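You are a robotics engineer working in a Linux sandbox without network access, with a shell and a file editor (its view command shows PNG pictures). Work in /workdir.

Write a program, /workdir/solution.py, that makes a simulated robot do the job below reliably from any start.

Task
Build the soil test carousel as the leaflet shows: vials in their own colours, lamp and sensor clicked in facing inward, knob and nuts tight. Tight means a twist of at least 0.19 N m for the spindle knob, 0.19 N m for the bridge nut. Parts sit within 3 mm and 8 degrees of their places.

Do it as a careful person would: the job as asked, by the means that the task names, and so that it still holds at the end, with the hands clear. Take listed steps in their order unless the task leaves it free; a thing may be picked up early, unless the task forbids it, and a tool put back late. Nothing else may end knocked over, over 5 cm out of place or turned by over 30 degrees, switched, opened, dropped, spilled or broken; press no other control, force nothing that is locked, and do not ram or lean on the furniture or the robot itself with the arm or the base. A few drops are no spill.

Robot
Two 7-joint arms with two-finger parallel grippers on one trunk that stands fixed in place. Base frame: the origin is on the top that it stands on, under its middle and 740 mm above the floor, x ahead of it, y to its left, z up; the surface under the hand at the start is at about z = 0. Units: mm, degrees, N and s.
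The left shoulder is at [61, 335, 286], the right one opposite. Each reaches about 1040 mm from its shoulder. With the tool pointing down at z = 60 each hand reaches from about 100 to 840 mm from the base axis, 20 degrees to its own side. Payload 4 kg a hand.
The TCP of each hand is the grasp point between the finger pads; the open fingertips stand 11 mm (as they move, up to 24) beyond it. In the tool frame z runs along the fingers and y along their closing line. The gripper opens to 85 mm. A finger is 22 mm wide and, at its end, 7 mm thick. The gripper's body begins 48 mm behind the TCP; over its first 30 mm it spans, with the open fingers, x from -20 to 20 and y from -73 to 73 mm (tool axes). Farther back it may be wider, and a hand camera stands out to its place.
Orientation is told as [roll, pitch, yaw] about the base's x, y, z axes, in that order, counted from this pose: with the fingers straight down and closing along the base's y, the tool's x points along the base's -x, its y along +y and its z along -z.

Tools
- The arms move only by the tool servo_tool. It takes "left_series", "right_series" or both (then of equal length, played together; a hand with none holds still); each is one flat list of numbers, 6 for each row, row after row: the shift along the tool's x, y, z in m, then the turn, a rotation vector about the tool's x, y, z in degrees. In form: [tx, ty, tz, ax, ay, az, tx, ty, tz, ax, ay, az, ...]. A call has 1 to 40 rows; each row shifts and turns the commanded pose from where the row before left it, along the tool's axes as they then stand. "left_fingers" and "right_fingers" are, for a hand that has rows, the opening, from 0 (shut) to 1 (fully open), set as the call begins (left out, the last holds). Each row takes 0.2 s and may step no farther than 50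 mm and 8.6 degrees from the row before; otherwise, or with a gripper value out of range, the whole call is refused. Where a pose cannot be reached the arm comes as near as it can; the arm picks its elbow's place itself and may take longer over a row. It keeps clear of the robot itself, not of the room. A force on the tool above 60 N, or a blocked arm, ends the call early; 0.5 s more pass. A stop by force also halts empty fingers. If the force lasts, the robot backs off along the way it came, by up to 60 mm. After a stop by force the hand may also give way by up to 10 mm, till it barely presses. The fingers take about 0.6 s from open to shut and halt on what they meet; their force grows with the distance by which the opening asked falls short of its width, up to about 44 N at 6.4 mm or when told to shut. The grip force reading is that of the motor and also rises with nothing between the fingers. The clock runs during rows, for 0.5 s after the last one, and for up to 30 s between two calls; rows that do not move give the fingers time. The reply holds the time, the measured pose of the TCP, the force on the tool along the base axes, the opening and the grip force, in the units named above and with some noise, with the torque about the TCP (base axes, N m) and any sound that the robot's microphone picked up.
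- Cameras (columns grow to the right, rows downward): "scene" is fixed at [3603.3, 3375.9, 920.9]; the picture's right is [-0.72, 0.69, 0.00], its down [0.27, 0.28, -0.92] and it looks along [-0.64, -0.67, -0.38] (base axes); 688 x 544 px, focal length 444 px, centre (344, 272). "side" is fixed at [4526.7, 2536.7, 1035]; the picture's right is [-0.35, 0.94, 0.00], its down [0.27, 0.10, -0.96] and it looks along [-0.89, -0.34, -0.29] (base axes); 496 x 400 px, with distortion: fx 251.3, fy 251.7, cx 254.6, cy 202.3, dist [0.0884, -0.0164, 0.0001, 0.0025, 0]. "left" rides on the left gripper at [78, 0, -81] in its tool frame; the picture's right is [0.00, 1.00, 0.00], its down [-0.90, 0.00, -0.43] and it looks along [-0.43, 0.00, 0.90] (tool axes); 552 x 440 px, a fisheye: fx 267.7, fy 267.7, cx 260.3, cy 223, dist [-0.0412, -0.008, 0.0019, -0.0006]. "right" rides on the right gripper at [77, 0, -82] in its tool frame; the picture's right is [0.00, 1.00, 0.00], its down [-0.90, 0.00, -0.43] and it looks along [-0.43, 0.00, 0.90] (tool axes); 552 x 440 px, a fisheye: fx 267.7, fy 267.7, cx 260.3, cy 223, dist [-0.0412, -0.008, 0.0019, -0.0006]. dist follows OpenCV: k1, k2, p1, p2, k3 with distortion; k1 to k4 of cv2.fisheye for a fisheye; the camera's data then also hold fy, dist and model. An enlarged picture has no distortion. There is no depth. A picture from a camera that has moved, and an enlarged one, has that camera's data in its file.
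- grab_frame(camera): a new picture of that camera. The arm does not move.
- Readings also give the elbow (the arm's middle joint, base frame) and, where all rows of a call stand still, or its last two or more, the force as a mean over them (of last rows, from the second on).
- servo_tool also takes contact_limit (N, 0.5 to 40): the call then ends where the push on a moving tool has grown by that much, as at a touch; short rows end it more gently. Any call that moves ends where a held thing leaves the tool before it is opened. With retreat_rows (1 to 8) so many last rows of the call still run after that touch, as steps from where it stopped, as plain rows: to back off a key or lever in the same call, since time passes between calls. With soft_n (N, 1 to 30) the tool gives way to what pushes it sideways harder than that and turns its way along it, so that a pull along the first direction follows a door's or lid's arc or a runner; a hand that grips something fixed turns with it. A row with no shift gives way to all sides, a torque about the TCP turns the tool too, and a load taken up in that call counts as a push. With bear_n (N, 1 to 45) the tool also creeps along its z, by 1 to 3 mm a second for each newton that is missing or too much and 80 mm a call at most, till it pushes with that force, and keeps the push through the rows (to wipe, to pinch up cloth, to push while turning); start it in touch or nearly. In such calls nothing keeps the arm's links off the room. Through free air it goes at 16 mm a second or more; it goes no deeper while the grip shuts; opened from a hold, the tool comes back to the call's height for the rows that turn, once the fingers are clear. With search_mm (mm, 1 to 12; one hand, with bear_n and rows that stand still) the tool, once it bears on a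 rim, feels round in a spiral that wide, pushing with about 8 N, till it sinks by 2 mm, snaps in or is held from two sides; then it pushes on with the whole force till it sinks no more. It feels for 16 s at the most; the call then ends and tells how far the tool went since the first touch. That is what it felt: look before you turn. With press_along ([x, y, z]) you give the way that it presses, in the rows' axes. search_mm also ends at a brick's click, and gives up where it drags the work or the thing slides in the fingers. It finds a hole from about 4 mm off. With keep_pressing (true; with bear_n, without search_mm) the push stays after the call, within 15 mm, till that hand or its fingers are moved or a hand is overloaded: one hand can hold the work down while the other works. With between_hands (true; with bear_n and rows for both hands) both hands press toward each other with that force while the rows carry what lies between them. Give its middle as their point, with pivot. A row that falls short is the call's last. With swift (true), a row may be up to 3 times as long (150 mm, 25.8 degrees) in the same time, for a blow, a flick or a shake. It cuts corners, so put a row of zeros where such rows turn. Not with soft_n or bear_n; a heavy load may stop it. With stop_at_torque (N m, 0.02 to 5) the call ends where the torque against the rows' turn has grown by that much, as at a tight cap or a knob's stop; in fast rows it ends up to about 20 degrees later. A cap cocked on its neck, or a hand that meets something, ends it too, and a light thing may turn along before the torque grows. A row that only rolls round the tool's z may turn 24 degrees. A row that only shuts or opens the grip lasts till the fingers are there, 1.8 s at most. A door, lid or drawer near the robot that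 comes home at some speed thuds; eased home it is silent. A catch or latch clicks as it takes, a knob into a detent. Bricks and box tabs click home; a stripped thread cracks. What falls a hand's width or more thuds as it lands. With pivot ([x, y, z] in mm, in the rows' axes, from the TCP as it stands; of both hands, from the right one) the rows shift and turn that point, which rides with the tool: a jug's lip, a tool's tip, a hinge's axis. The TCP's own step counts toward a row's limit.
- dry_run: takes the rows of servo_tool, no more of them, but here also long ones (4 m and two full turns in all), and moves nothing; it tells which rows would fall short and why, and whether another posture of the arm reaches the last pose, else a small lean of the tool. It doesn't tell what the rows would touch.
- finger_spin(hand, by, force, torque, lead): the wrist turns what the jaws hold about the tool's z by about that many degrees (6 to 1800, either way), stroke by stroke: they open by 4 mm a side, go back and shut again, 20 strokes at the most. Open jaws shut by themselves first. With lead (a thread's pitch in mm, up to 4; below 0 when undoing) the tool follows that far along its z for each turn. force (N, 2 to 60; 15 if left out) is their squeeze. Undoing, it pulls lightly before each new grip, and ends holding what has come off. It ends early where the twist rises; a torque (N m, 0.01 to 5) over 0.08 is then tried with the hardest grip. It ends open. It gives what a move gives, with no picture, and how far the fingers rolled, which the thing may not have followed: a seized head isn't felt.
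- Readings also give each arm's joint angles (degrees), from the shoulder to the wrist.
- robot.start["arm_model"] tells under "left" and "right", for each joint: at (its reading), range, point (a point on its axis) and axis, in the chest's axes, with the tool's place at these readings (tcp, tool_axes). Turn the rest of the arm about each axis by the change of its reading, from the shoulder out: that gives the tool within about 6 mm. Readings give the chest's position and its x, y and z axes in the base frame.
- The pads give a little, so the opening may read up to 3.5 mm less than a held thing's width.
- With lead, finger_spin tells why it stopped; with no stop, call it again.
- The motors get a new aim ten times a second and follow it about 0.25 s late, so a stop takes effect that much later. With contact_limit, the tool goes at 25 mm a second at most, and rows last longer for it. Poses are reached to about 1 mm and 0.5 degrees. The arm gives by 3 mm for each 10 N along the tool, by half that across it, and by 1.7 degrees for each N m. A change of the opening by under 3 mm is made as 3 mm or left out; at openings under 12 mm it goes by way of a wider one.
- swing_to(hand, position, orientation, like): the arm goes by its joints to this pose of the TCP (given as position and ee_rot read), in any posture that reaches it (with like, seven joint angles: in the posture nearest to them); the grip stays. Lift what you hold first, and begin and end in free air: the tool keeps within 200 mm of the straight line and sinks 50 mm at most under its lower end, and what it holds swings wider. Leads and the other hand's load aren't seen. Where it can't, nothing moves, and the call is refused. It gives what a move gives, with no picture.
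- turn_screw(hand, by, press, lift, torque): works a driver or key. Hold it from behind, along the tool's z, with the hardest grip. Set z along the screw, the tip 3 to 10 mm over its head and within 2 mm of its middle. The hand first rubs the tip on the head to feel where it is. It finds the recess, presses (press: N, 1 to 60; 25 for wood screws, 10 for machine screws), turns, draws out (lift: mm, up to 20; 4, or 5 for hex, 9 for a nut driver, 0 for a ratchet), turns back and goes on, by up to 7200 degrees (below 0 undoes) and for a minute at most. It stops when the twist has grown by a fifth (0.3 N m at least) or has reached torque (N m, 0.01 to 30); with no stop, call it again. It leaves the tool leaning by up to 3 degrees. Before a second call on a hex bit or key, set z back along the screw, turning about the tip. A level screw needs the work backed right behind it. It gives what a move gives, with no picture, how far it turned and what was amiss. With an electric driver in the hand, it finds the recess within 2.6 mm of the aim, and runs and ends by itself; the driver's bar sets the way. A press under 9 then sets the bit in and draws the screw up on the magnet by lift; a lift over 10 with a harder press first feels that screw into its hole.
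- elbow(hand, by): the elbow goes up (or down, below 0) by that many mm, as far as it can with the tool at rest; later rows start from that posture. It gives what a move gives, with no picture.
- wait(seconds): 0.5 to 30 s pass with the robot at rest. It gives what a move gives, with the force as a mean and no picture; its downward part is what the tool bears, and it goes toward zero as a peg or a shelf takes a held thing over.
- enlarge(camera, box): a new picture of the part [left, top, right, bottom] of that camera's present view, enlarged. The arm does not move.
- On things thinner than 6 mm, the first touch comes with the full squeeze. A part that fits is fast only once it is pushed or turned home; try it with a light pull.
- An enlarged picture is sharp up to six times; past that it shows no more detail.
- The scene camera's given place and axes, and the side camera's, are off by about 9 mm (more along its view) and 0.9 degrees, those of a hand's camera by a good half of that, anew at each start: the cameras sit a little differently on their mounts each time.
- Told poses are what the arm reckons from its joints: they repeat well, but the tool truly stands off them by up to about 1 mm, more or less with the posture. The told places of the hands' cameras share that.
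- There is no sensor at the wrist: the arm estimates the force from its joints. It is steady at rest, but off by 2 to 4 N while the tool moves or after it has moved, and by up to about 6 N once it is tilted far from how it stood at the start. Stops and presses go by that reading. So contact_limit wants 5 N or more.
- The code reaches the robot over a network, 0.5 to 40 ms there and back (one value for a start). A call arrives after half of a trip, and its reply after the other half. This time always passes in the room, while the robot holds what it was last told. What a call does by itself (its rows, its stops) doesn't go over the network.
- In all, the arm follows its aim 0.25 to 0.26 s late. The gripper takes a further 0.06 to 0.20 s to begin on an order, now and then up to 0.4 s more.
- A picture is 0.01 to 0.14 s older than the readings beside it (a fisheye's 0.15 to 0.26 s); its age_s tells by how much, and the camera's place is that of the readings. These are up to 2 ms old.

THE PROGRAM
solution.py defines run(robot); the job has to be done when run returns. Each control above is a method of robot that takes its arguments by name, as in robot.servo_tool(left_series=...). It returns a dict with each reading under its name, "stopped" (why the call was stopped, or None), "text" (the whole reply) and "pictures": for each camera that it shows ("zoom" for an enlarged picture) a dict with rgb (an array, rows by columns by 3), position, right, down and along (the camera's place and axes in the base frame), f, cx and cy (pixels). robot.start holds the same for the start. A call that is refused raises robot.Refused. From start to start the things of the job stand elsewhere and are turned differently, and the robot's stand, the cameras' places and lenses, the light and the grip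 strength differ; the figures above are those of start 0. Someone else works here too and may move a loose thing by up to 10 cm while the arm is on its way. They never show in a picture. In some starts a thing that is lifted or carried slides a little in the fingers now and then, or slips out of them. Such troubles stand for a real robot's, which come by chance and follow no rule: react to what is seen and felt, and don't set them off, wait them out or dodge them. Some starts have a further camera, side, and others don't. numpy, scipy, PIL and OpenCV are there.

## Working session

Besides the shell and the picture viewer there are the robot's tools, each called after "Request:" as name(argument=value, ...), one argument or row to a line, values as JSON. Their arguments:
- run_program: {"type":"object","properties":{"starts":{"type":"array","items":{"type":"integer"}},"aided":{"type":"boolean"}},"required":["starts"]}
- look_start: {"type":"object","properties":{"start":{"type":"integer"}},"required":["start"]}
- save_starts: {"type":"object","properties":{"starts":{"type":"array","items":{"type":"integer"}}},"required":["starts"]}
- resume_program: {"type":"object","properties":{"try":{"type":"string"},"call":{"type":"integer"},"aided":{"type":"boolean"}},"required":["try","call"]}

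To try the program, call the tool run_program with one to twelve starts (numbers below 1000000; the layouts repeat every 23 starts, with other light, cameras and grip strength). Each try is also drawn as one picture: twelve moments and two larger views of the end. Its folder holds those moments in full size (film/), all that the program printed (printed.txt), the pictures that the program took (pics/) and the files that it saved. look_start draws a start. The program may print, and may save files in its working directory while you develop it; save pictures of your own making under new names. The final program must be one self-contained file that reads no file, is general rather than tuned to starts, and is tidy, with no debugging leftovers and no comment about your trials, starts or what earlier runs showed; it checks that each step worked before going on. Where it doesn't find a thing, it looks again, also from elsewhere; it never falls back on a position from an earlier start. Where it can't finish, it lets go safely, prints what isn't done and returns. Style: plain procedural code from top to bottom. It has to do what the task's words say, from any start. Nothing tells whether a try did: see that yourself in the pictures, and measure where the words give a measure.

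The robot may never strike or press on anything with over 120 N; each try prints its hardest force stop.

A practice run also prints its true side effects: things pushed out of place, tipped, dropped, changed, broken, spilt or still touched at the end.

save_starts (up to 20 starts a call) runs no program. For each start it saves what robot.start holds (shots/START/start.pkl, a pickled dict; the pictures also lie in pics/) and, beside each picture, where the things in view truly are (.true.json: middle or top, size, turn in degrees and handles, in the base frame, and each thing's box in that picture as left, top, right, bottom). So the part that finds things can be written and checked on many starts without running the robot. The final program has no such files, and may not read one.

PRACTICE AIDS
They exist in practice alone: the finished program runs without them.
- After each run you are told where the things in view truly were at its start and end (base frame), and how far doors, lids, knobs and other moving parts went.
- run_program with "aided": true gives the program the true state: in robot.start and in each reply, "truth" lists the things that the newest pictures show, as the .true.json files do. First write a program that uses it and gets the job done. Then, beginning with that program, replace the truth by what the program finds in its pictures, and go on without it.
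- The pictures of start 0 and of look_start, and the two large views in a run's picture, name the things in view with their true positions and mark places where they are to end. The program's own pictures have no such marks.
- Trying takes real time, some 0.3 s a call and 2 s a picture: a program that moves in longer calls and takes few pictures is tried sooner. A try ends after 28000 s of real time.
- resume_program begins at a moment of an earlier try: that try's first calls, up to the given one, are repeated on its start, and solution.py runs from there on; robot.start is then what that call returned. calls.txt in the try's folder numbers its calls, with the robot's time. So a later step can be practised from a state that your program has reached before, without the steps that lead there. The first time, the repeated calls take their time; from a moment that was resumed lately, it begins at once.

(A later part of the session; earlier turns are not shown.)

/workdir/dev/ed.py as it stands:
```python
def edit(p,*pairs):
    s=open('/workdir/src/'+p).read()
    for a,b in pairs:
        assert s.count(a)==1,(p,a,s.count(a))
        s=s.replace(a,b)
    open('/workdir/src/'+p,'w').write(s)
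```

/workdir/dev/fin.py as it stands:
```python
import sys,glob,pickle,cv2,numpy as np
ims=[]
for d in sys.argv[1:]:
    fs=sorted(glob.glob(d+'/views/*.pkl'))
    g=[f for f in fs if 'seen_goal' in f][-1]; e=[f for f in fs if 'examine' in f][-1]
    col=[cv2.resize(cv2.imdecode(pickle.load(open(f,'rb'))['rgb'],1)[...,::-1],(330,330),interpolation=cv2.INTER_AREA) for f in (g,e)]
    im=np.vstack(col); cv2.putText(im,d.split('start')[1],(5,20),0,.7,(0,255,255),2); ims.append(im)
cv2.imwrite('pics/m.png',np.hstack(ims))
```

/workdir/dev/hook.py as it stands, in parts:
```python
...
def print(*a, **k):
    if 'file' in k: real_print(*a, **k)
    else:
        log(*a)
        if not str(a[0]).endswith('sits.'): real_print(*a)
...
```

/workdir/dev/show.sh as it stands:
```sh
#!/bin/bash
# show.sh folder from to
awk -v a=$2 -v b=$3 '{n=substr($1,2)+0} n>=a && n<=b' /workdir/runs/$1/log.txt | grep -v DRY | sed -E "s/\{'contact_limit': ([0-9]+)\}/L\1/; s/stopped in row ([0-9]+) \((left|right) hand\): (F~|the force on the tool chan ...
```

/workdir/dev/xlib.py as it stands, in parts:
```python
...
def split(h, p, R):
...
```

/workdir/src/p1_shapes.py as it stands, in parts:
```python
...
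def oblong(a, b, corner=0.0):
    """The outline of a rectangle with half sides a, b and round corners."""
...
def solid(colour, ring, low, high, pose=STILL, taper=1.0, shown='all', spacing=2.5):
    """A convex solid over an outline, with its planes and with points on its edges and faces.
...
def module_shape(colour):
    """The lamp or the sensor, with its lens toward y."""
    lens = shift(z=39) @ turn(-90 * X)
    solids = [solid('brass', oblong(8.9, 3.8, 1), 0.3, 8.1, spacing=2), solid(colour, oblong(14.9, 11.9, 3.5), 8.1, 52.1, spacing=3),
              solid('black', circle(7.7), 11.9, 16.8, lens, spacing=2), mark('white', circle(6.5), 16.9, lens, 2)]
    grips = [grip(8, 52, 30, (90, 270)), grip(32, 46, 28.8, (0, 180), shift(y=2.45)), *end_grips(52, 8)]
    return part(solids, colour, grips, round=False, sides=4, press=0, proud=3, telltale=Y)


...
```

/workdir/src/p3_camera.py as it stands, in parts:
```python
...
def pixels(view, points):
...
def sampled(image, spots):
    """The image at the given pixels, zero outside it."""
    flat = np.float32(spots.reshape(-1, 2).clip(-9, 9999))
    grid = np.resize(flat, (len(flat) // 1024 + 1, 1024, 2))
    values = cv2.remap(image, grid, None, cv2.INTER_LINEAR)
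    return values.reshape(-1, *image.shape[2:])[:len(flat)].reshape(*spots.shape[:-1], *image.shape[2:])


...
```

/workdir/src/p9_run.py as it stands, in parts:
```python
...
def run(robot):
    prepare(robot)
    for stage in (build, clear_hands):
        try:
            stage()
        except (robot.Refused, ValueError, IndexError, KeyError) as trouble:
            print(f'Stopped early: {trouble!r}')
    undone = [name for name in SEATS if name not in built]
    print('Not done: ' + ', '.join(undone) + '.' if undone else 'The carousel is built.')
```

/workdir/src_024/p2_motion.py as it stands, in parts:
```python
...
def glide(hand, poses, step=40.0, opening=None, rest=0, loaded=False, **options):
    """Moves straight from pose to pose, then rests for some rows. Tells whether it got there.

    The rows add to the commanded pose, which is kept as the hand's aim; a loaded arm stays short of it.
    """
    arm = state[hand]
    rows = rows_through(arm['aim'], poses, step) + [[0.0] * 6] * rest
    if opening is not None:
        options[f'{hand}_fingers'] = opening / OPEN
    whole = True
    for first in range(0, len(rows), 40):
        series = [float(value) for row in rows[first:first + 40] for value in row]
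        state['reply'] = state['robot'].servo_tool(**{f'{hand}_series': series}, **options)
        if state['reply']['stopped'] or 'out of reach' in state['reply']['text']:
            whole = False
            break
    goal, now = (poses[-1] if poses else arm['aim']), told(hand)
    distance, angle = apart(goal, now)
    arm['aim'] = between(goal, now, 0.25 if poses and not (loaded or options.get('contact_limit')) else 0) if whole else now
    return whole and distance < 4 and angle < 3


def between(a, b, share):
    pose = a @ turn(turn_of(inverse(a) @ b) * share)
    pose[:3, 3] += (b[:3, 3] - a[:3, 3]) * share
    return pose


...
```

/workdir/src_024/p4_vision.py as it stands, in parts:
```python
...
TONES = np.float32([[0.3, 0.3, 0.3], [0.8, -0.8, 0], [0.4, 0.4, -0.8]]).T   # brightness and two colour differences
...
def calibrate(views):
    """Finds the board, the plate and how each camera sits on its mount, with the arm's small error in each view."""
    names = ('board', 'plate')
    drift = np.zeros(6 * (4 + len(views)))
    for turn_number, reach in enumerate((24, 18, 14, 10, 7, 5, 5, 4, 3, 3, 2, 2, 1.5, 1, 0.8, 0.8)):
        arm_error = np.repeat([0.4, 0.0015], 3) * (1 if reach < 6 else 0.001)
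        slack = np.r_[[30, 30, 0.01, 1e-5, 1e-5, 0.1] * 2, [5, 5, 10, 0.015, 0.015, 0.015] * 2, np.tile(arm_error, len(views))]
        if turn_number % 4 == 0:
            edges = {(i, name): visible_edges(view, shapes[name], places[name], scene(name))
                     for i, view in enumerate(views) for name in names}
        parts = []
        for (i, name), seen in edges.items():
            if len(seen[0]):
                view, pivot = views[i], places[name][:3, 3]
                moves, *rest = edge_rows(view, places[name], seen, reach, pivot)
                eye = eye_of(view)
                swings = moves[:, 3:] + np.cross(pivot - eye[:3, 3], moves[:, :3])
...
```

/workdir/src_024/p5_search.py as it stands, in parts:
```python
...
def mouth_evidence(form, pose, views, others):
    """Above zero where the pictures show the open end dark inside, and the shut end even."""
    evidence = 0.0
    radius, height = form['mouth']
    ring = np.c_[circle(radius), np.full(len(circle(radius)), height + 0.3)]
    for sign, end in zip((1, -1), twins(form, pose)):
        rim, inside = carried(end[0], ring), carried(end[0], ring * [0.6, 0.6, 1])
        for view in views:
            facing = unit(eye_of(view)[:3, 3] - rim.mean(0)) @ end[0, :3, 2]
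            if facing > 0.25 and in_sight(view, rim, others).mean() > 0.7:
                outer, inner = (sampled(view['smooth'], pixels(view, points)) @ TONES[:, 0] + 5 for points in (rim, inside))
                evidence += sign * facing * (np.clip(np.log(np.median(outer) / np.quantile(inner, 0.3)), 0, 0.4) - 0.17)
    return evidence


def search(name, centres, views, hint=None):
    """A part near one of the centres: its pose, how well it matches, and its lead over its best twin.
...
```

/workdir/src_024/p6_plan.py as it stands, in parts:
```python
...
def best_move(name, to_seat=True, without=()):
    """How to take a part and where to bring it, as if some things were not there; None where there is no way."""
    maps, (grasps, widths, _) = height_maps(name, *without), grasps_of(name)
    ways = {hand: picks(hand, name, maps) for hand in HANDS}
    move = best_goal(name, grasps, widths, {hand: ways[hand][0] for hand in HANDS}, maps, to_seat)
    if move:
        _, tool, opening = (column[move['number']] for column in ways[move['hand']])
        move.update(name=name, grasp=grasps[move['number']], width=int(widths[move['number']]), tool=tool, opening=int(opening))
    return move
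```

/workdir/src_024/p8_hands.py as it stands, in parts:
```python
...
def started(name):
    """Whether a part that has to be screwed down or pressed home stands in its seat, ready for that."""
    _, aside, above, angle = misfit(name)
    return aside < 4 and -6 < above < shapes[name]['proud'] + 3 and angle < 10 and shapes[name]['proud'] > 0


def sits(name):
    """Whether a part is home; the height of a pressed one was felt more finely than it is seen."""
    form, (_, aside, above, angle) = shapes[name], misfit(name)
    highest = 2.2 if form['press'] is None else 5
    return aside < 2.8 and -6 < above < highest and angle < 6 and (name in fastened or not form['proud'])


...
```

```bash
cd /workdir; dev/show.sh 025_start91 0 2000 190 | grep -E "LEAF|MOVE|search|sits|FIND|BAR"; cat /tmp/b5.txt | cut -c1-300
```

```text
[895 1950s] LEAFLET 4 [-209. -8.] 4 0.82
[895 1950s] MOVE funnel left seat cost 0.5 lean 1/0 w44/59 grasp [ 0. 0. 58.1] from (-114.0,176.7,12.9 t1.2) to (-39.1,0.8,98.8 t0.0) cpu 5
[905 1962s] search funnel 2 (-130.7,176.8,16.8 t81.8) [0.98 0.45] 60.2
[908 1970s] search funnel 3 (-130.6,176.9,16.9 t81.8) [0.96 0.49] 65.5
[908 1970s] MOVE funnel left lying cost 9.1 lean 8/0 w44/59 grasp [12.1 0. 46. ] from (-130.6,176.9,16.9 t81.8) to (-17.7,-186.7,33.0 t90.0) cpu 8
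[931 2006s] search funnel 2 (-11.0,-183.4,27.4 t81.0) [0.85 0.31] 22.4
[934 2010s] search funnel 3 (-13.4,-184.5,15.5 t65.6) [0.96 0.61] 79.8
[934 2010s] MOVE funnel left seat cost 1.6 lean 36/30 w44/59 grasp [ 6.1 0. 56.5] from (-13.4,-184.5,15.5 t65.6) to (-39.1,0.8,98.8 t0.0) cpu 11
[970 2062s] search funnel 2 (-38.5,1.2,99.3 t0.0) [0.9 0.74] 98.0
[970 2062s] The funnel sits.
024_start95 3 [-176.  -50.] 0 0.84 []
024_start91 22 [-212.   -2.] 4 0.82 []
024_start90 21 [-194.  -83.] -2 0.89 []
024_start89 20 [-194.   40.] 7 0.88 []
024_start88 19 [-182. -110.] 1 0.88 []
024_start108 16 [-179.  -38.] 3 0.81 []
023_start87 18 [-179.  -26.] 0 0.88 []
023_start86 17 [-179.  -71.] -1 0.87 []
023_start84 15 [-188.  -23.] 5 0.81 []
023_start80 11 [-206.  -56.] -8 0.88 []
022_start82 13 [-215.  -11.] -14 0.84 [('626', 'sensor', 'lying', '12.0', ('upright', np.float64(7.9)))]
022_start79 10 [-179.   13.] -1 0.9 []
022_start77 8 [-209.  -35.] 12 0.86 []
022_start76 7 [-212.  -32.] -6 0.77 []
022_start74 5 [-209.   -8.] 0 0.87 []
022_start73 4 [-182. -119.] 0 0.81 []
020_start60 14 [-188.  -38.] -3 0.85 []
020_start58 12 [-173.  -83.] -2 0.78 []
020_start55 9 [-191.  -98.] -6 0.79 []
020_start48 2 [-200.   55.] -9 0.84 [('912', 'funnel', 'upright', '5.7', ('seat', np.float64(2.7)))]
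```

```bash
cd /workdir && cat > /tmp/e4.py <<'E'
exec(open('/workdir/dev/ed.py').read())
edit('p9_run.py',("except (robot.Refused, ValueError, IndexError, KeyError) as trouble:","except Exception as trouble:"))
E
python /tmp/e4.py; cat src/p*.py > /tmp/clean.py; python -m pyflakes /tmp/clean.py 2>&1 | head; awk 'length>122{print FILENAME":"FNR": "length}' src/p*.py; grep -ci crack runs/02[0-5]_*/log.txt | grep -v ":0"; python - <<'E'
import ast,re
s=open('/tmp/clean.py').read(); t=ast.parse(s)
names=[n.name for n in t.body if isinstance(n,ast.FunctionDef)]+[x.id for n in t.body if isinstance(n,ast.Assign) for tg in n.targets for x in ast.walk(tg) if isinstance(x,ast.Name)]
print('unused',[n for n in names if len(re.findall(r'\b'+n+r'\b',s))<2]); print('dups',{n for n in names if names.count(n)>1}); print(len(s.split('\n')))
print([l for l in s.split('\n') if re.search(r'open\(|pickle|truth|trial|debug',l)][:8])
E
```

```text
python3.13: No module named pyflakes
src/p1_shapes.py:303: 133
src/p2_motion.py:145: 124
src/p4_vision.py:149: 127
src/p5_search.py:153: 124
src/p6_plan.py:212: 128
unused []
dups set()
1909
['    """The pose that explains most, reached by trial and error from the best of the given ones."""', '    rough, trials, results = [], [], []', '            trials += [(hint, 70, evidence), (levelled(form, hint), 0, evidence)]', '                trials.append((twin, swing, evidence))', '    for pose, swing, evidence in trials:']
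```

```bash
cd /workdir && cat > /tmp/e5.py <<'E'
exec(open('/workdir/dev/ed.py').read())
edit('p1_shapes.py',
("""    solids = [solid('brass', oblong(8.9, 3.8, 1), 0.3, 8.1, spacing=2), solid(colour, oblong(14.9, 11.9, 3.5), 8.1, 52.1, spacing=3),
""","""    solids = [solid('brass', oblong(8.9, 3.8, 1), 0.3, 8.1, spacing=2),
              solid(colour, oblong(14.9, 11.9, 3.5), 8.1, 52.1, spacing=3),
"""))
edit('p2_motion.py',
("""    arm['aim'] = between(goal, now, 0.25 if poses and not (loaded or options.get('contact_limit')) else 0) if whole else now
""","""    unhindered = poses and not (loaded or options.get('contact_limit'))
    arm['aim'] = between(goal, now, 0.25 if unhindered else 0) if whole else now
"""))
edit('p4_vision.py',
("""        slack = np.r_[[30, 30, 0.01, 1e-5, 1e-5, 0.1] * 2, [5, 5, 10, 0.015, 0.015, 0.015] * 2, np.tile(arm_error, len(views))]
""","""        slack = np.r_[[30, 30, 0.01, 1e-5, 1e-5, 0.1] * 2, [5, 5, 10, 0.015, 0.015, 0.015] * 2,
                      np.tile(arm_error, len(views))]
"""))
edit('p5_search.py',
("""                outer, inner = (sampled(view['smooth'], pixels(view, points)) @ TONES[:, 0] + 5 for points in (rim, inside))
""","""                outer, inner = (sampled(view['smooth'], pixels(view, points)) @ TONES[:, 0] + 5
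                                for points in (rim, inside))
"""),
("reached by trial and error from the best","reached in random steps from the best"))
edit('p6_plan.py',
("""        move.update(name=name, grasp=grasps[move['number']], width=int(widths[move['number']]), tool=tool, opening=int(opening))
""","""        move.update(name=name, grasp=grasps[move['number']], width=int(widths[move['number']]),
                    tool=tool, opening=int(opening))
"""))
E
python /tmp/e5.py; sed -i 's/\btrials\b/guesses/g' src/p5_search.py; grep -n guesses src/p5_search.py | cut -c1-110; dev/mk.sh
```

```text
166:    rough, guesses, results = [], [], []
180:            guesses += [(hint, 70, evidence), (levelled(form, hint), 0, evidence)]
188:                guesses.append((twin, swing, evidence))
190:    for pose, swing, evidence in guesses:
2036 solution.py
```

Request:
run_program(
  starts=[92,93,94,98,101,114],
)

```text
start 92: the program ran to its end; ended at 1996 s after 949 calls; force stops 0; side effects: none; picture: runs/026_start92/film.png
truly, at the start (base frame, mm): vial carousel middle [699.0, 175.0, 35.0], turned -14.0 degrees; red vial middle [185.0, 64.0, 37.0], turned -105.0 degrees; orange vial middle [121.0, 156.0, 26.0], turned 77.0 degrees; yellow vial middle [212.0, 271.0, 37.0], turned -15.0 degrees; green vial middle [250.0, 74.0, 37.0], turned -65.0 degrees; blue vial middle [270.0, 215.0, 37.0], turned 154.0 degrees; purple vial middle [220.0, 343.0, 37.0], turned -99.0 degrees; long spacer middle [815.0, 100.0, 52.0], turned 180.0 degrees; long spacer middle [185.0, 100.0, 52.0], turned 180.0 degrees; funnel bridge middle [272.0, 175.0, 29.0], turned -180.0 degrees; feed funnel middle [346.0, 81.0, 37.0], turned -148.0 degrees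; spindle knob middle [541.0, 352.0, 23.0], turned -57.0 degrees; test lamp middle [791.0, 346.0, 26.0], turned -163.0 degrees; colour sensor middle [112.0, 264.0, 15.0], turned 140.0 degrees; bridge nut middle [837.0, 236.0, 23.0], turned -163.0 degrees; bridge nut middle [309.0, 354.0, 23.0], turned -152.0 degrees
truly, at the end (base frame, mm): vial carousel middle [500.0, 188.0, 62.0], turned 179.0 degrees; red vial middle [500.0, 148.0, 68.0], turned -94.0 degrees; orange vial middle [466.0, 168.0, 68.0], turned -25.0 degrees; yellow vial middle [467.0, 208.0, 68.0], turned 138.0 degrees; green vial middle [501.0, 227.0, 68.0], turned -133.0 degrees; blue vial middle [535.0, 207.0, 68.0], turned -108.0 degrees; purple vial middle [534.0, 168.0, 68.0], turned -126.0 degrees; long spacer middle [574.0, 148.0, 66.0], turned -96.0 degrees; long spacer middle [426.0, 148.0, 66.0], turned 153.0 degrees; funnel bridge middle [500.0, 148.0, 111.0], turned 180.0 degrees; feed funnel middle [500.0, 148.0, 125.0], turned -101.0 degrees; spindle knob middle [500.0, 187.0, 98.0], turned 38.0 degrees; test lamp middle [576.0, 213.0, 53.0], turned -180.0 degrees; colour sensor middle [425.0, 214.0, 53.0], turned 180.0 degrees; bridge nut middle [574.0, 148.0, 127.0], turned 111.0 degrees; bridge nut middle [426.0, 149.0, 127.0], turned 28.0 degrees
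The carousel is built.
calls 949 time 1995.7 cpu 147 MB 487

start 93: the program ran to its end; ended at 1867 s after 825 calls; force stops 0; side effects: none; picture: runs/026_start93/film.png
truly, at the start (base frame, mm): spindle bearing middle [774.0, -296.0, 12.0], turned -174.0 degrees; vial carousel middle [538.0, -397.0, 35.0], turned -15.0 degrees; red vial middle [612.0, 198.0, 26.0], turned 146.0 degrees; orange vial middle [465.0, 64.0, 37.0], turned -36.0 degrees; yellow vial middle [457.0, -45.0, 37.0], turned 9.0 degrees; green vial middle [643.0, 102.0, 37.0], turned -103.0 degrees; blue vial middle [622.0, -17.0, 37.0], turned -21.0 degrees; purple vial middle [501.0, 29.0, 37.0], turned 152.0 degrees; long spacer middle [500.0, -515.0, 52.0], turned 90.0 degrees; long spacer middle [500.0, 115.0, 52.0], turned 90.0 degrees; funnel bridge middle [575.0, 28.0, 29.0], turned 90.0 degrees; feed funnel middle [483.0, 174.0, 26.0], turned 162.0 degrees; spindle knob middle [517.0, -559.0, 23.0], turned -135.0 degrees; test lamp middle [657.0, -422.0, 26.0], turned -110.0 degrees; colour sensor middle [663.0, 145.0, 24.0], turned -50.0 degrees; bridge nut middle [696.0, -544.0, 23.0], turned -117.0 degrees
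truly, at the end (base frame, mm): vial carousel middle [589.0, -200.0, 62.0], turned 88.0 degrees; red vial middle [551.0, -198.0, 68.0], turned 114.0 degrees; orange vial middle [571.0, -165.0, 68.0], turned 38.0 degrees; yellow vial middle [610.0, -167.0, 68.0], turned 112.0 degrees; green vial middle [628.0, -201.0, 68.0], turned -126.0 degrees; blue vial middle [608.0, -234.0, 68.0], turned -62.0 degrees; purple vial middle [568.0, -233.0, 68.0], turned 160.0 degrees; long spacer middle [550.0, -274.0, 66.0], turned 139.0 degrees; long spacer middle [550.0, -127.0, 66.0], turned 151.0 degrees; funnel bridge middle [550.0, -200.0, 111.0], turned 90.0 degrees; feed funnel middle [550.0, -200.0, 125.0], turned -128.0 degrees; spindle knob middle [589.0, -200.0, 98.0], turned 23.0 degrees; test lamp middle [615.0, -275.0, 53.0], turned 90.0 degrees; colour sensor middle [615.0, -124.0, 53.0], turned 90.0 degrees; bridge nut middle [550.0, -274.0, 127.0], turned -41.0 degrees; bridge nut middle [550.0, -126.0, 127.0], turned 121.0 degrees
The carousel is built.
calls 825 time 1866.7 cpu 124 MB 487

start 94: the program ran to its end; ended at 1917 s after 897 calls; force stops 0; side effects: none; picture: runs/026_start94/film.png
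truly, at the start (base frame, mm): vial carousel middle [719.0, 115.0, 35.0], turned 172.0 degrees; red vial middle [153.0, 48.0, 37.0], turned 73.0 degrees; orange vial middle [360.0, 224.0, 37.0], turned -145.0 degrees; yellow vial middle [171.0, 388.0, 9.0], turned 173.0 degrees; green vial middle [365.0, 353.0, 37.0], turned -16.0 degrees; blue vial middle [258.0, 71.0, 37.0], turned -180.0 degrees; purple vial middle [211.0, 255.0, 37.0], turned 25.0 degrees; long spacer middle [815.0, 100.0, 52.0], turned -180.0 degrees; long spacer middle [185.0, 100.0, 52.0], turned -180.0 degrees; funnel bridge middle [272.0, 175.0, 29.0], turned -180.0 degrees; feed funnel middle [355.0, 98.0, 26.0], turned -103.0 degrees; spindle knob middle [564.0, 334.0, 23.0], turned -82.0 degrees; test lamp middle [746.0, 287.0, 26.0], turned -145.0 degrees; colour sensor middle [137.0, 207.0, 20.0], turned -180.0 degrees; bridge nut middle [732.0, 346.0, 23.0], turned -176.0 degrees; bridge nut middle [117.0, 94.0, 12.0], turned -37.0 degrees
truly, at the end (base frame, mm): vial carousel middle [500.0, 188.0, 62.0], turned -180.0 degrees; red vial middle [501.0, 149.0, 68.0], turned 130.0 degrees; orange vial middle [467.0, 168.0, 68.0], turned -114.0 degrees; yellow vial middle [467.0, 207.0, 68.0], turned -17.0 degrees; green vial middle [500.0, 227.0, 68.0], turned -45.0 degrees; blue vial middle [534.0, 208.0, 68.0], turned -109.0 degrees; purple vial middle [534.0, 168.0, 68.0], turned 41.0 degrees; long spacer middle [575.0, 148.0, 66.0], turned -91.0 degrees; long spacer middle [425.0, 149.0, 66.0], turned 2.0 degrees; funnel bridge middle [499.0, 149.0, 111.0], turned 180.0 degrees; feed funnel middle [499.0, 149.0, 125.0], turned -107.0 degrees; spindle knob middle [500.0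, 188.0, 98.0], turned -15.0 degrees; test lamp middle [575.0, 214.0, 53.0], turned -180.0 degrees; colour sensor middle [425.0, 214.0, 53.0], turned -180.0 degrees; bridge nut middle [574.0, 149.0, 127.0], turned -50.0 degrees; bridge nut middle [426.0, 149.0, 127.0], turned -77.0 degrees
The carousel is built.
calls 897 time 1917.4 cpu 134 MB 487

start 98: the program ran to its end; ended at 1940 s after 868 calls; force stops 0; side effects: none; picture: runs/026_start98/film.png
truly, at the start (base frame, mm): spindle bearing middle [654.0, -157.0, 17.0], turned 4.0 degrees; vial carousel middle [413.0, -206.0, 35.0], turned -21.0 degrees; red vial middle [409.0, 260.0, 37.0], turned 157.0 degrees; orange vial middle [470.0, 394.0, 26.0], turned -177.0 degrees; yellow vial middle [520.0, 198.0, 37.0], turned 92.0 degrees; green vial middle [580.0, 318.0, 37.0], turned -115.0 degrees; blue vial middle [417.0, 133.0, 37.0], turned 94.0 degrees; purple vial middle [526.0, 163.0, 37.0], turned -149.0 degrees; long spacer middle [400.0, -315.0, 52.0], turned 90.0 degrees; long spacer middle [400.0, 315.0, 52.0], turned 90.0 degrees; funnel bridge middle [475.0, 228.0, 29.0], turned 90.0 degrees; feed funnel middle [367.0, 158.0, 37.0], turned -178.0 degrees; spindle knob middle [625.0, 6.0, 23.0], turned -46.0 degrees; test lamp middle [649.0, -351.0, 26.0], turned -64.0 degrees; colour sensor middle [616.0, 396.0, 16.0], turned 136.0 degrees; bridge nut middle [601.0, -255.0, 23.0], turned -33.0 degrees
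truly, at the end (base frame, mm): spindle bearing middle [488.0, 0.0, 32.0], turned 96.0 degrees; vial carousel middle [488.0, 0.0, 62.0], turned 89.0 degrees; red vial middle [449.0, 1.0, 68.0], turned -96.0 degrees; orange vial middle [470.0, 34.0, 68.0], turned -131.0 degrees; yellow vial middle [508.0, 33.0, 68.0], turned 67.0 degrees; green vial middle [528.0, -1.0, 68.0], turned 143.0 degrees; blue vial middle [507.0, -34.0, 68.0], turned -108.0 degrees; purple vial middle [468.0, -34.0, 68.0], turned 76.0 degrees; long spacer middle [449.0, -75.0, 66.0], turned -106.0 degrees; long spacer middle [449.0, 74.0, 66.0], turned 15.0 degrees; funnel bridge middle [449.0, 0.0, 111.0], turned 90.0 degrees; feed funnel middle [448.0, 1.0, 125.0], turned 138.0 degrees; spindle knob middle [488.0, 0.0, 98.0], turned 108.0 degrees; test lamp middle [514.0, -75.0, 53.0], turned 90.0 degrees; colour sensor middle [514.0, 76.0, 53.0], turned 90.0 degrees; bridge nut middle [449.0, -74.0, 127.0], turned -148.0 degrees
The carousel is built.
calls 868 time 1940.1 cpu 140 MB 493

start 101: the program ran to its end; ended at 1915 s after 889 calls; force stops 0; side effects: none; picture: runs/026_start101/film.png
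truly, at the start (base frame, mm): spindle bearing middle [768.0, -304.0, 14.0], turned 67.0 degrees; vial carousel middle [525.0, -385.0, 35.0], turned 115.0 degrees; red vial middle [770.0, -3.0, 26.0], turned 127.0 degrees; orange vial middle [715.0, -50.0, 37.0], turned 90.0 degrees; yellow vial middle [768.0, 175.0, 26.0], turned -81.0 degrees; green vial middle [623.0, 83.0, 37.0], turned -14.0 degrees; blue vial middle [738.0, 117.0, 37.0], turned -138.0 degrees; purple vial middle [476.0, 59.0, 37.0], turned 64.0 degrees; long spacer middle [500.0, -515.0, 52.0], turned 90.0 degrees; long spacer middle [500.0, 115.0, 52.0], turned 90.0 degrees; funnel bridge middle [575.0, 28.0, 29.0], turned 90.0 degrees; feed funnel middle [475.0, -50.0, 37.0], turned -156.0 degrees; spindle knob middle [730.0, -194.0, 23.0], turned 11.0 degrees; test lamp middle [582.0, -553.0, 26.0], turned -111.0 degrees; colour sensor middle [780.0, 62.0, 17.0], turned 0.0 degrees; bridge nut middle [692.0, -602.0, 12.0], turned -174.0 degrees
truly, at the end (base frame, mm): spindle bearing middle [588.0, -200.0, 32.0], turned -58.0 degrees; vial carousel middle [589.0, -200.0, 62.0], turned 88.0 degrees; red vial middle [550.0, -199.0, 68.0], turned 110.0 degrees; orange vial middle [571.0, -166.0, 68.0], turned 26.0 degrees; yellow vial middle [610.0, -167.0, 68.0], turned 153.0 degrees; green vial middle [628.0, -201.0, 68.0], turned -111.0 degrees; blue vial middle [608.0, -234.0, 68.0], turned -69.0 degrees; purple vial middle [568.0, -232.0, 68.0], turned 76.0 degrees; long spacer middle [549.0, -273.0, 66.0], turned -34.0 degrees; long spacer middle [550.0, -126.0, 66.0], turned 108.0 degrees; funnel bridge middle [550.0, -200.0, 111.0], turned -90.0 degrees; feed funnel middle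 [551.0, -200.0, 125.0], turned 177.0 degrees; spindle knob middle [588.0, -200.0, 98.0], turned -99.0 degrees; test lamp middle [614.0, -276.0, 53.0], turned 90.0 degrees; colour sensor middle [615.0, -125.0, 53.0], turned 90.0 degrees; bridge nut middle [549.0, -274.0, 127.0], turned -125.0 degrees
The carousel is built.
calls 889 time 1915.1 cpu 134 MB 487

start 114: the program ran to its end; ended at 2009 s after 897 calls; force stops 0; side effects: none; picture: runs/026_start114/film.png
truly, at the start (base frame, mm): spindle bearing middle [452.0, -299.0, 17.0], turned -36.0 degrees; vial carousel middle [425.0, -185.0, 35.0], turned 115.0 degrees; red vial middle [360.0, 295.0, 37.0], turned -31.0 degrees; orange vial middle [625.0, 392.0, 26.0], turned 104.0 degrees; yellow vial middle [651.0, 257.0, 37.0], turned -88.0 degrees; green vial middle [385.0, 359.0, 37.0], turned 107.0 degrees; blue vial middle [512.0, 384.0, 26.0], turned -153.0 degrees; purple vial middle [349.0, 397.0, 26.0], turned 62.0 degrees; long spacer middle [400.0, -315.0, 52.0], turned 90.0 degrees; long spacer middle [400.0, 315.0, 52.0], turned 90.0 degrees; funnel bridge middle [475.0, 228.0, 29.0], turned 90.0 degrees; feed funnel middle [373.0, 176.0, 39.0], turned -55.0 degrees; spindle knob middle [674.0, -12.0, 12.0], turned 37.0 degrees; test lamp middle [635.0, -394.0, 15.0], turned 146.0 degrees; colour sensor middle [587.0, 159.0, 34.0], turned 169.0 degrees; bridge nut middle [547.0, -387.0, 12.0], turned -5.0 degrees
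truly, at the end (base frame, mm): spindle bearing middle [488.0, 0.0, 32.0], turned -55.0 degrees; vial carousel middle [488.0, 0.0, 62.0], turned 89.0 degrees; red vial middle [450.0, 1.0, 68.0], turned 90.0 degrees; orange vial middle [470.0, 34.0, 68.0], turned -50.0 degrees; yellow vial middle [509.0, 34.0, 68.0], turned -80.0 degrees; green vial middle [527.0, -1.0, 68.0], turned 41.0 degrees; blue vial middle [507.0, -35.0, 68.0], turned -109.0 degrees; purple vial middle [468.0, -34.0, 68.0], turned -115.0 degrees; long spacer middle [449.0, -74.0, 66.0], turned -72.0 degrees; long spacer middle [448.0, 74.0, 66.0], turned 161.0 degrees; funnel bridge middle [449.0, 1.0, 111.0], turned 90.0 degrees; feed funnel middle [448.0, 0.0, 125.0], turned -4.0 degrees; spindle knob middle [488.0, 0.0, 98.0], turned 16.0 degrees; test lamp middle [514.0, -75.0, 53.0], turned 90.0 degrees; colour sensor middle [513.0, 76.0, 53.0], turned 90.0 degrees; bridge nut middle [449.0, -74.0, 127.0], turned 64.0 degrees
The carousel is built.
calls 897 time 2009.1 cpu 139 MB 493
```

```bash
cd /workdir; cp -r src src_026; python dev/sum.py runs/026_start* | grep -v "grasp " | cut -c1-200; grep -h LEAFLET runs/026_start*/log.txt; for d in runs/026_start*; do echo $d $(grep -c "torque asked" $d/log.txt) twists, $(grep -c snap $d/log.txt) snaps; done; OMP_NUM_THREADS=1 timeout 200 python dev/fin.py runs/026_start*
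```

```text
== runs/026_start101 {'bearing': 2, 'lamp': 3, 'sensor': 2}
    | [2 8s] SWING right [-65.6, 6.7, 3.7, 97.7, -0.5, 75.5, 39.5] None
   [396 806s]   misfit orange vial [1.9 0.  0. ]
   [515 984s]   misfit yellow vial [ 2.2 -0.6  0. ]
   dry refusals 0 | ['[889 1915s] The carousel is built.']
== runs/026_start114 {'lamp': 2, 'sensor': 4, 'funnel': 3}
   dry refusals 0 | ['[897 2009s] The carousel is built.']
== runs/026_start92 {'lamp': 3, 'sensor': 3, 'nut 1': 3}
    | [2 8s] SWING right [-66.9, 6.6, 2.1, 97.8, -0.2, 75.4, 38.8] None
   [234 377s]   misfit bearing [ 2.4 53.7  0. ]
   [500 948s]   misfit yellow vial [ 2.2 -0.2  0. ]
   nut 1 | [849 1668s] FIND ['nut 1'] [836.84 235.4   22.31]
   dry refusals 0 | ['[949 1996s] The carousel is built.']
== runs/026_start93 {'bearing': 2, 'lamp': 2}
    | [2 8s] SWING right [-67.1, 6.8, 1.7, 97.5, 0.0, 75.7, 39.0] None
    | [26 53s] SWING left [-68.3, 6.7, 0.7, 97.7, -0.3, 75.5, 39.1] None
   [377 803s]   misfit green vial [0.4 1.9 0.6]
   [471 937s]   misfit red vial [2. 1. 0.]
   dry refusals 0 | ['[825 1867s] The carousel is built.']
== runs/026_start94 {'yellow vial': 2, 'lamp': 3, 'sensor': 2}
    | [2 8s] SWING right [-66.9, 7.0, 2.4, 97.4, -0.5, 76.0, 39.4] None
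   sensor | [638 1146s]     r [118.5  84.6 139.2] [2.3, -14.9, -7.4] w 0.0 stopped in row 37 (right hand): the held thing left the tool; the commanded pose is now the measured one he
   sensor | [639 1154s] FIND ['sensor'] [416.2 306.5  20. ]
   dry refusals 0 | ['[897 1917s] The carousel is built.']
== runs/026_start98 {'knob': 2, 'lamp': 3, 'sensor': 2}
   [254 408s]   misfit bearing [ 1.1 -1.9  0. ]
   knob | [297 481s] FIND ['knob'] [624.58   6.1   24.08]
   [371 792s]   misfit green vial [2.6 0.2 0. ]
   [397 827s]   misfit yellow vial [ 2.5 -0.4  0. ]
   [426 868s]   misfit orange vial [ 1.9 -0.3  0. ]
   dry refusals 0 | ['[868 1940s] The carousel is built.']
[58 106s] LEAFLET 4 [-188.  -89.] -6 0.84
[57 109s] LEAFLET 4 [-209.   -5.] 4 0.88
[61 111s] LEAFLET 4 [-179.   37.] 1 0.87
[59 112s] LEAFLET 4 [-194.  -44.] 8 0.85
[63 116s] LEAFLET 4 [-200.   52.] -9 0.86
[57 106s] LEAFLET 4 [-209.   13.] 6 0.88
runs/026_start101 6 twists, 2 snaps
runs/026_start114 6 twists, 2 snaps
runs/026_start92 6 twists, 2 snaps
runs/026_start93 6 twists, 2 snaps
runs/026_start94 6 twists, 2 snaps
runs/026_start98 6 twists, 2 snaps
```

View /workdir/pics/m.png

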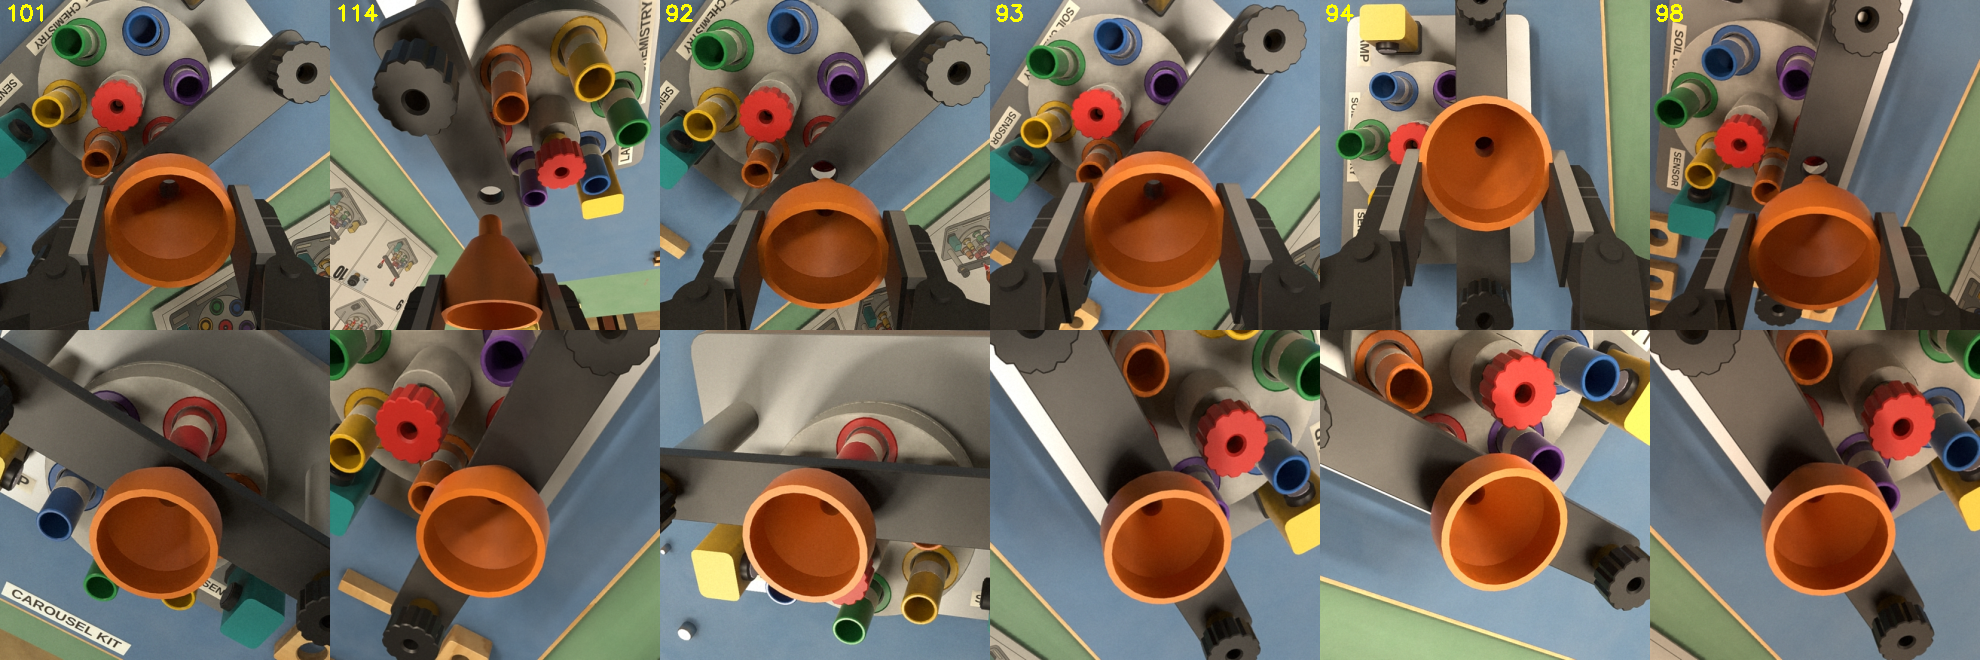

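```bash
cd /workdir && cat > /tmp/e6.py <<'E'
exec(open('/workdir/dev/ed.py').read())
edit('p8_hands.py',
('''    """Whether a part is home; the height of a pressed one was felt more finely than it is seen."""''',
'''    """Whether a part is home: at that height its seat centres it. A pressed one's height was felt, too."""'''),
("highest = 2.2 if","highest = 2.8 if"),("return aside < 2.8 and -6","return aside < 4 and -6"))
E
python /tmp/e6.py; cat src/p*.py > solution.py; python -m py_compile solution.py; wc -l solution.py; md5sum solution.py; cp solution.py final_027.py; tail -22 solution.py
```

```text
1913 solution.py
795270711fc2a7641cce5922019b0779  solution.py


def clear_hands():
    """Lowers what a hand still holds until it touches, lets it go, and takes both hands away."""
    for hand in HANDS:
        state[hand]['aim'] = told(hand)
        if state[hand]['load']:
            feel_way(hand, shift(z=-400) @ state[hand]['aim'], 3, 7)
            let_go(hand, reading(hand, 'width'))
    for hand in HANDS:
        park(hand)


def run(robot):
    prepare(robot)
    for stage in (build, clear_hands):
        try:
            stage()
        except Exception as trouble:
            print(f'Stopped early: {trouble!r}')
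    undone = [name for name in SEATS if name not in built]
    print('Not done: ' + ', '.join(undone) + '.' if undone else 'The carousel is built.')
```

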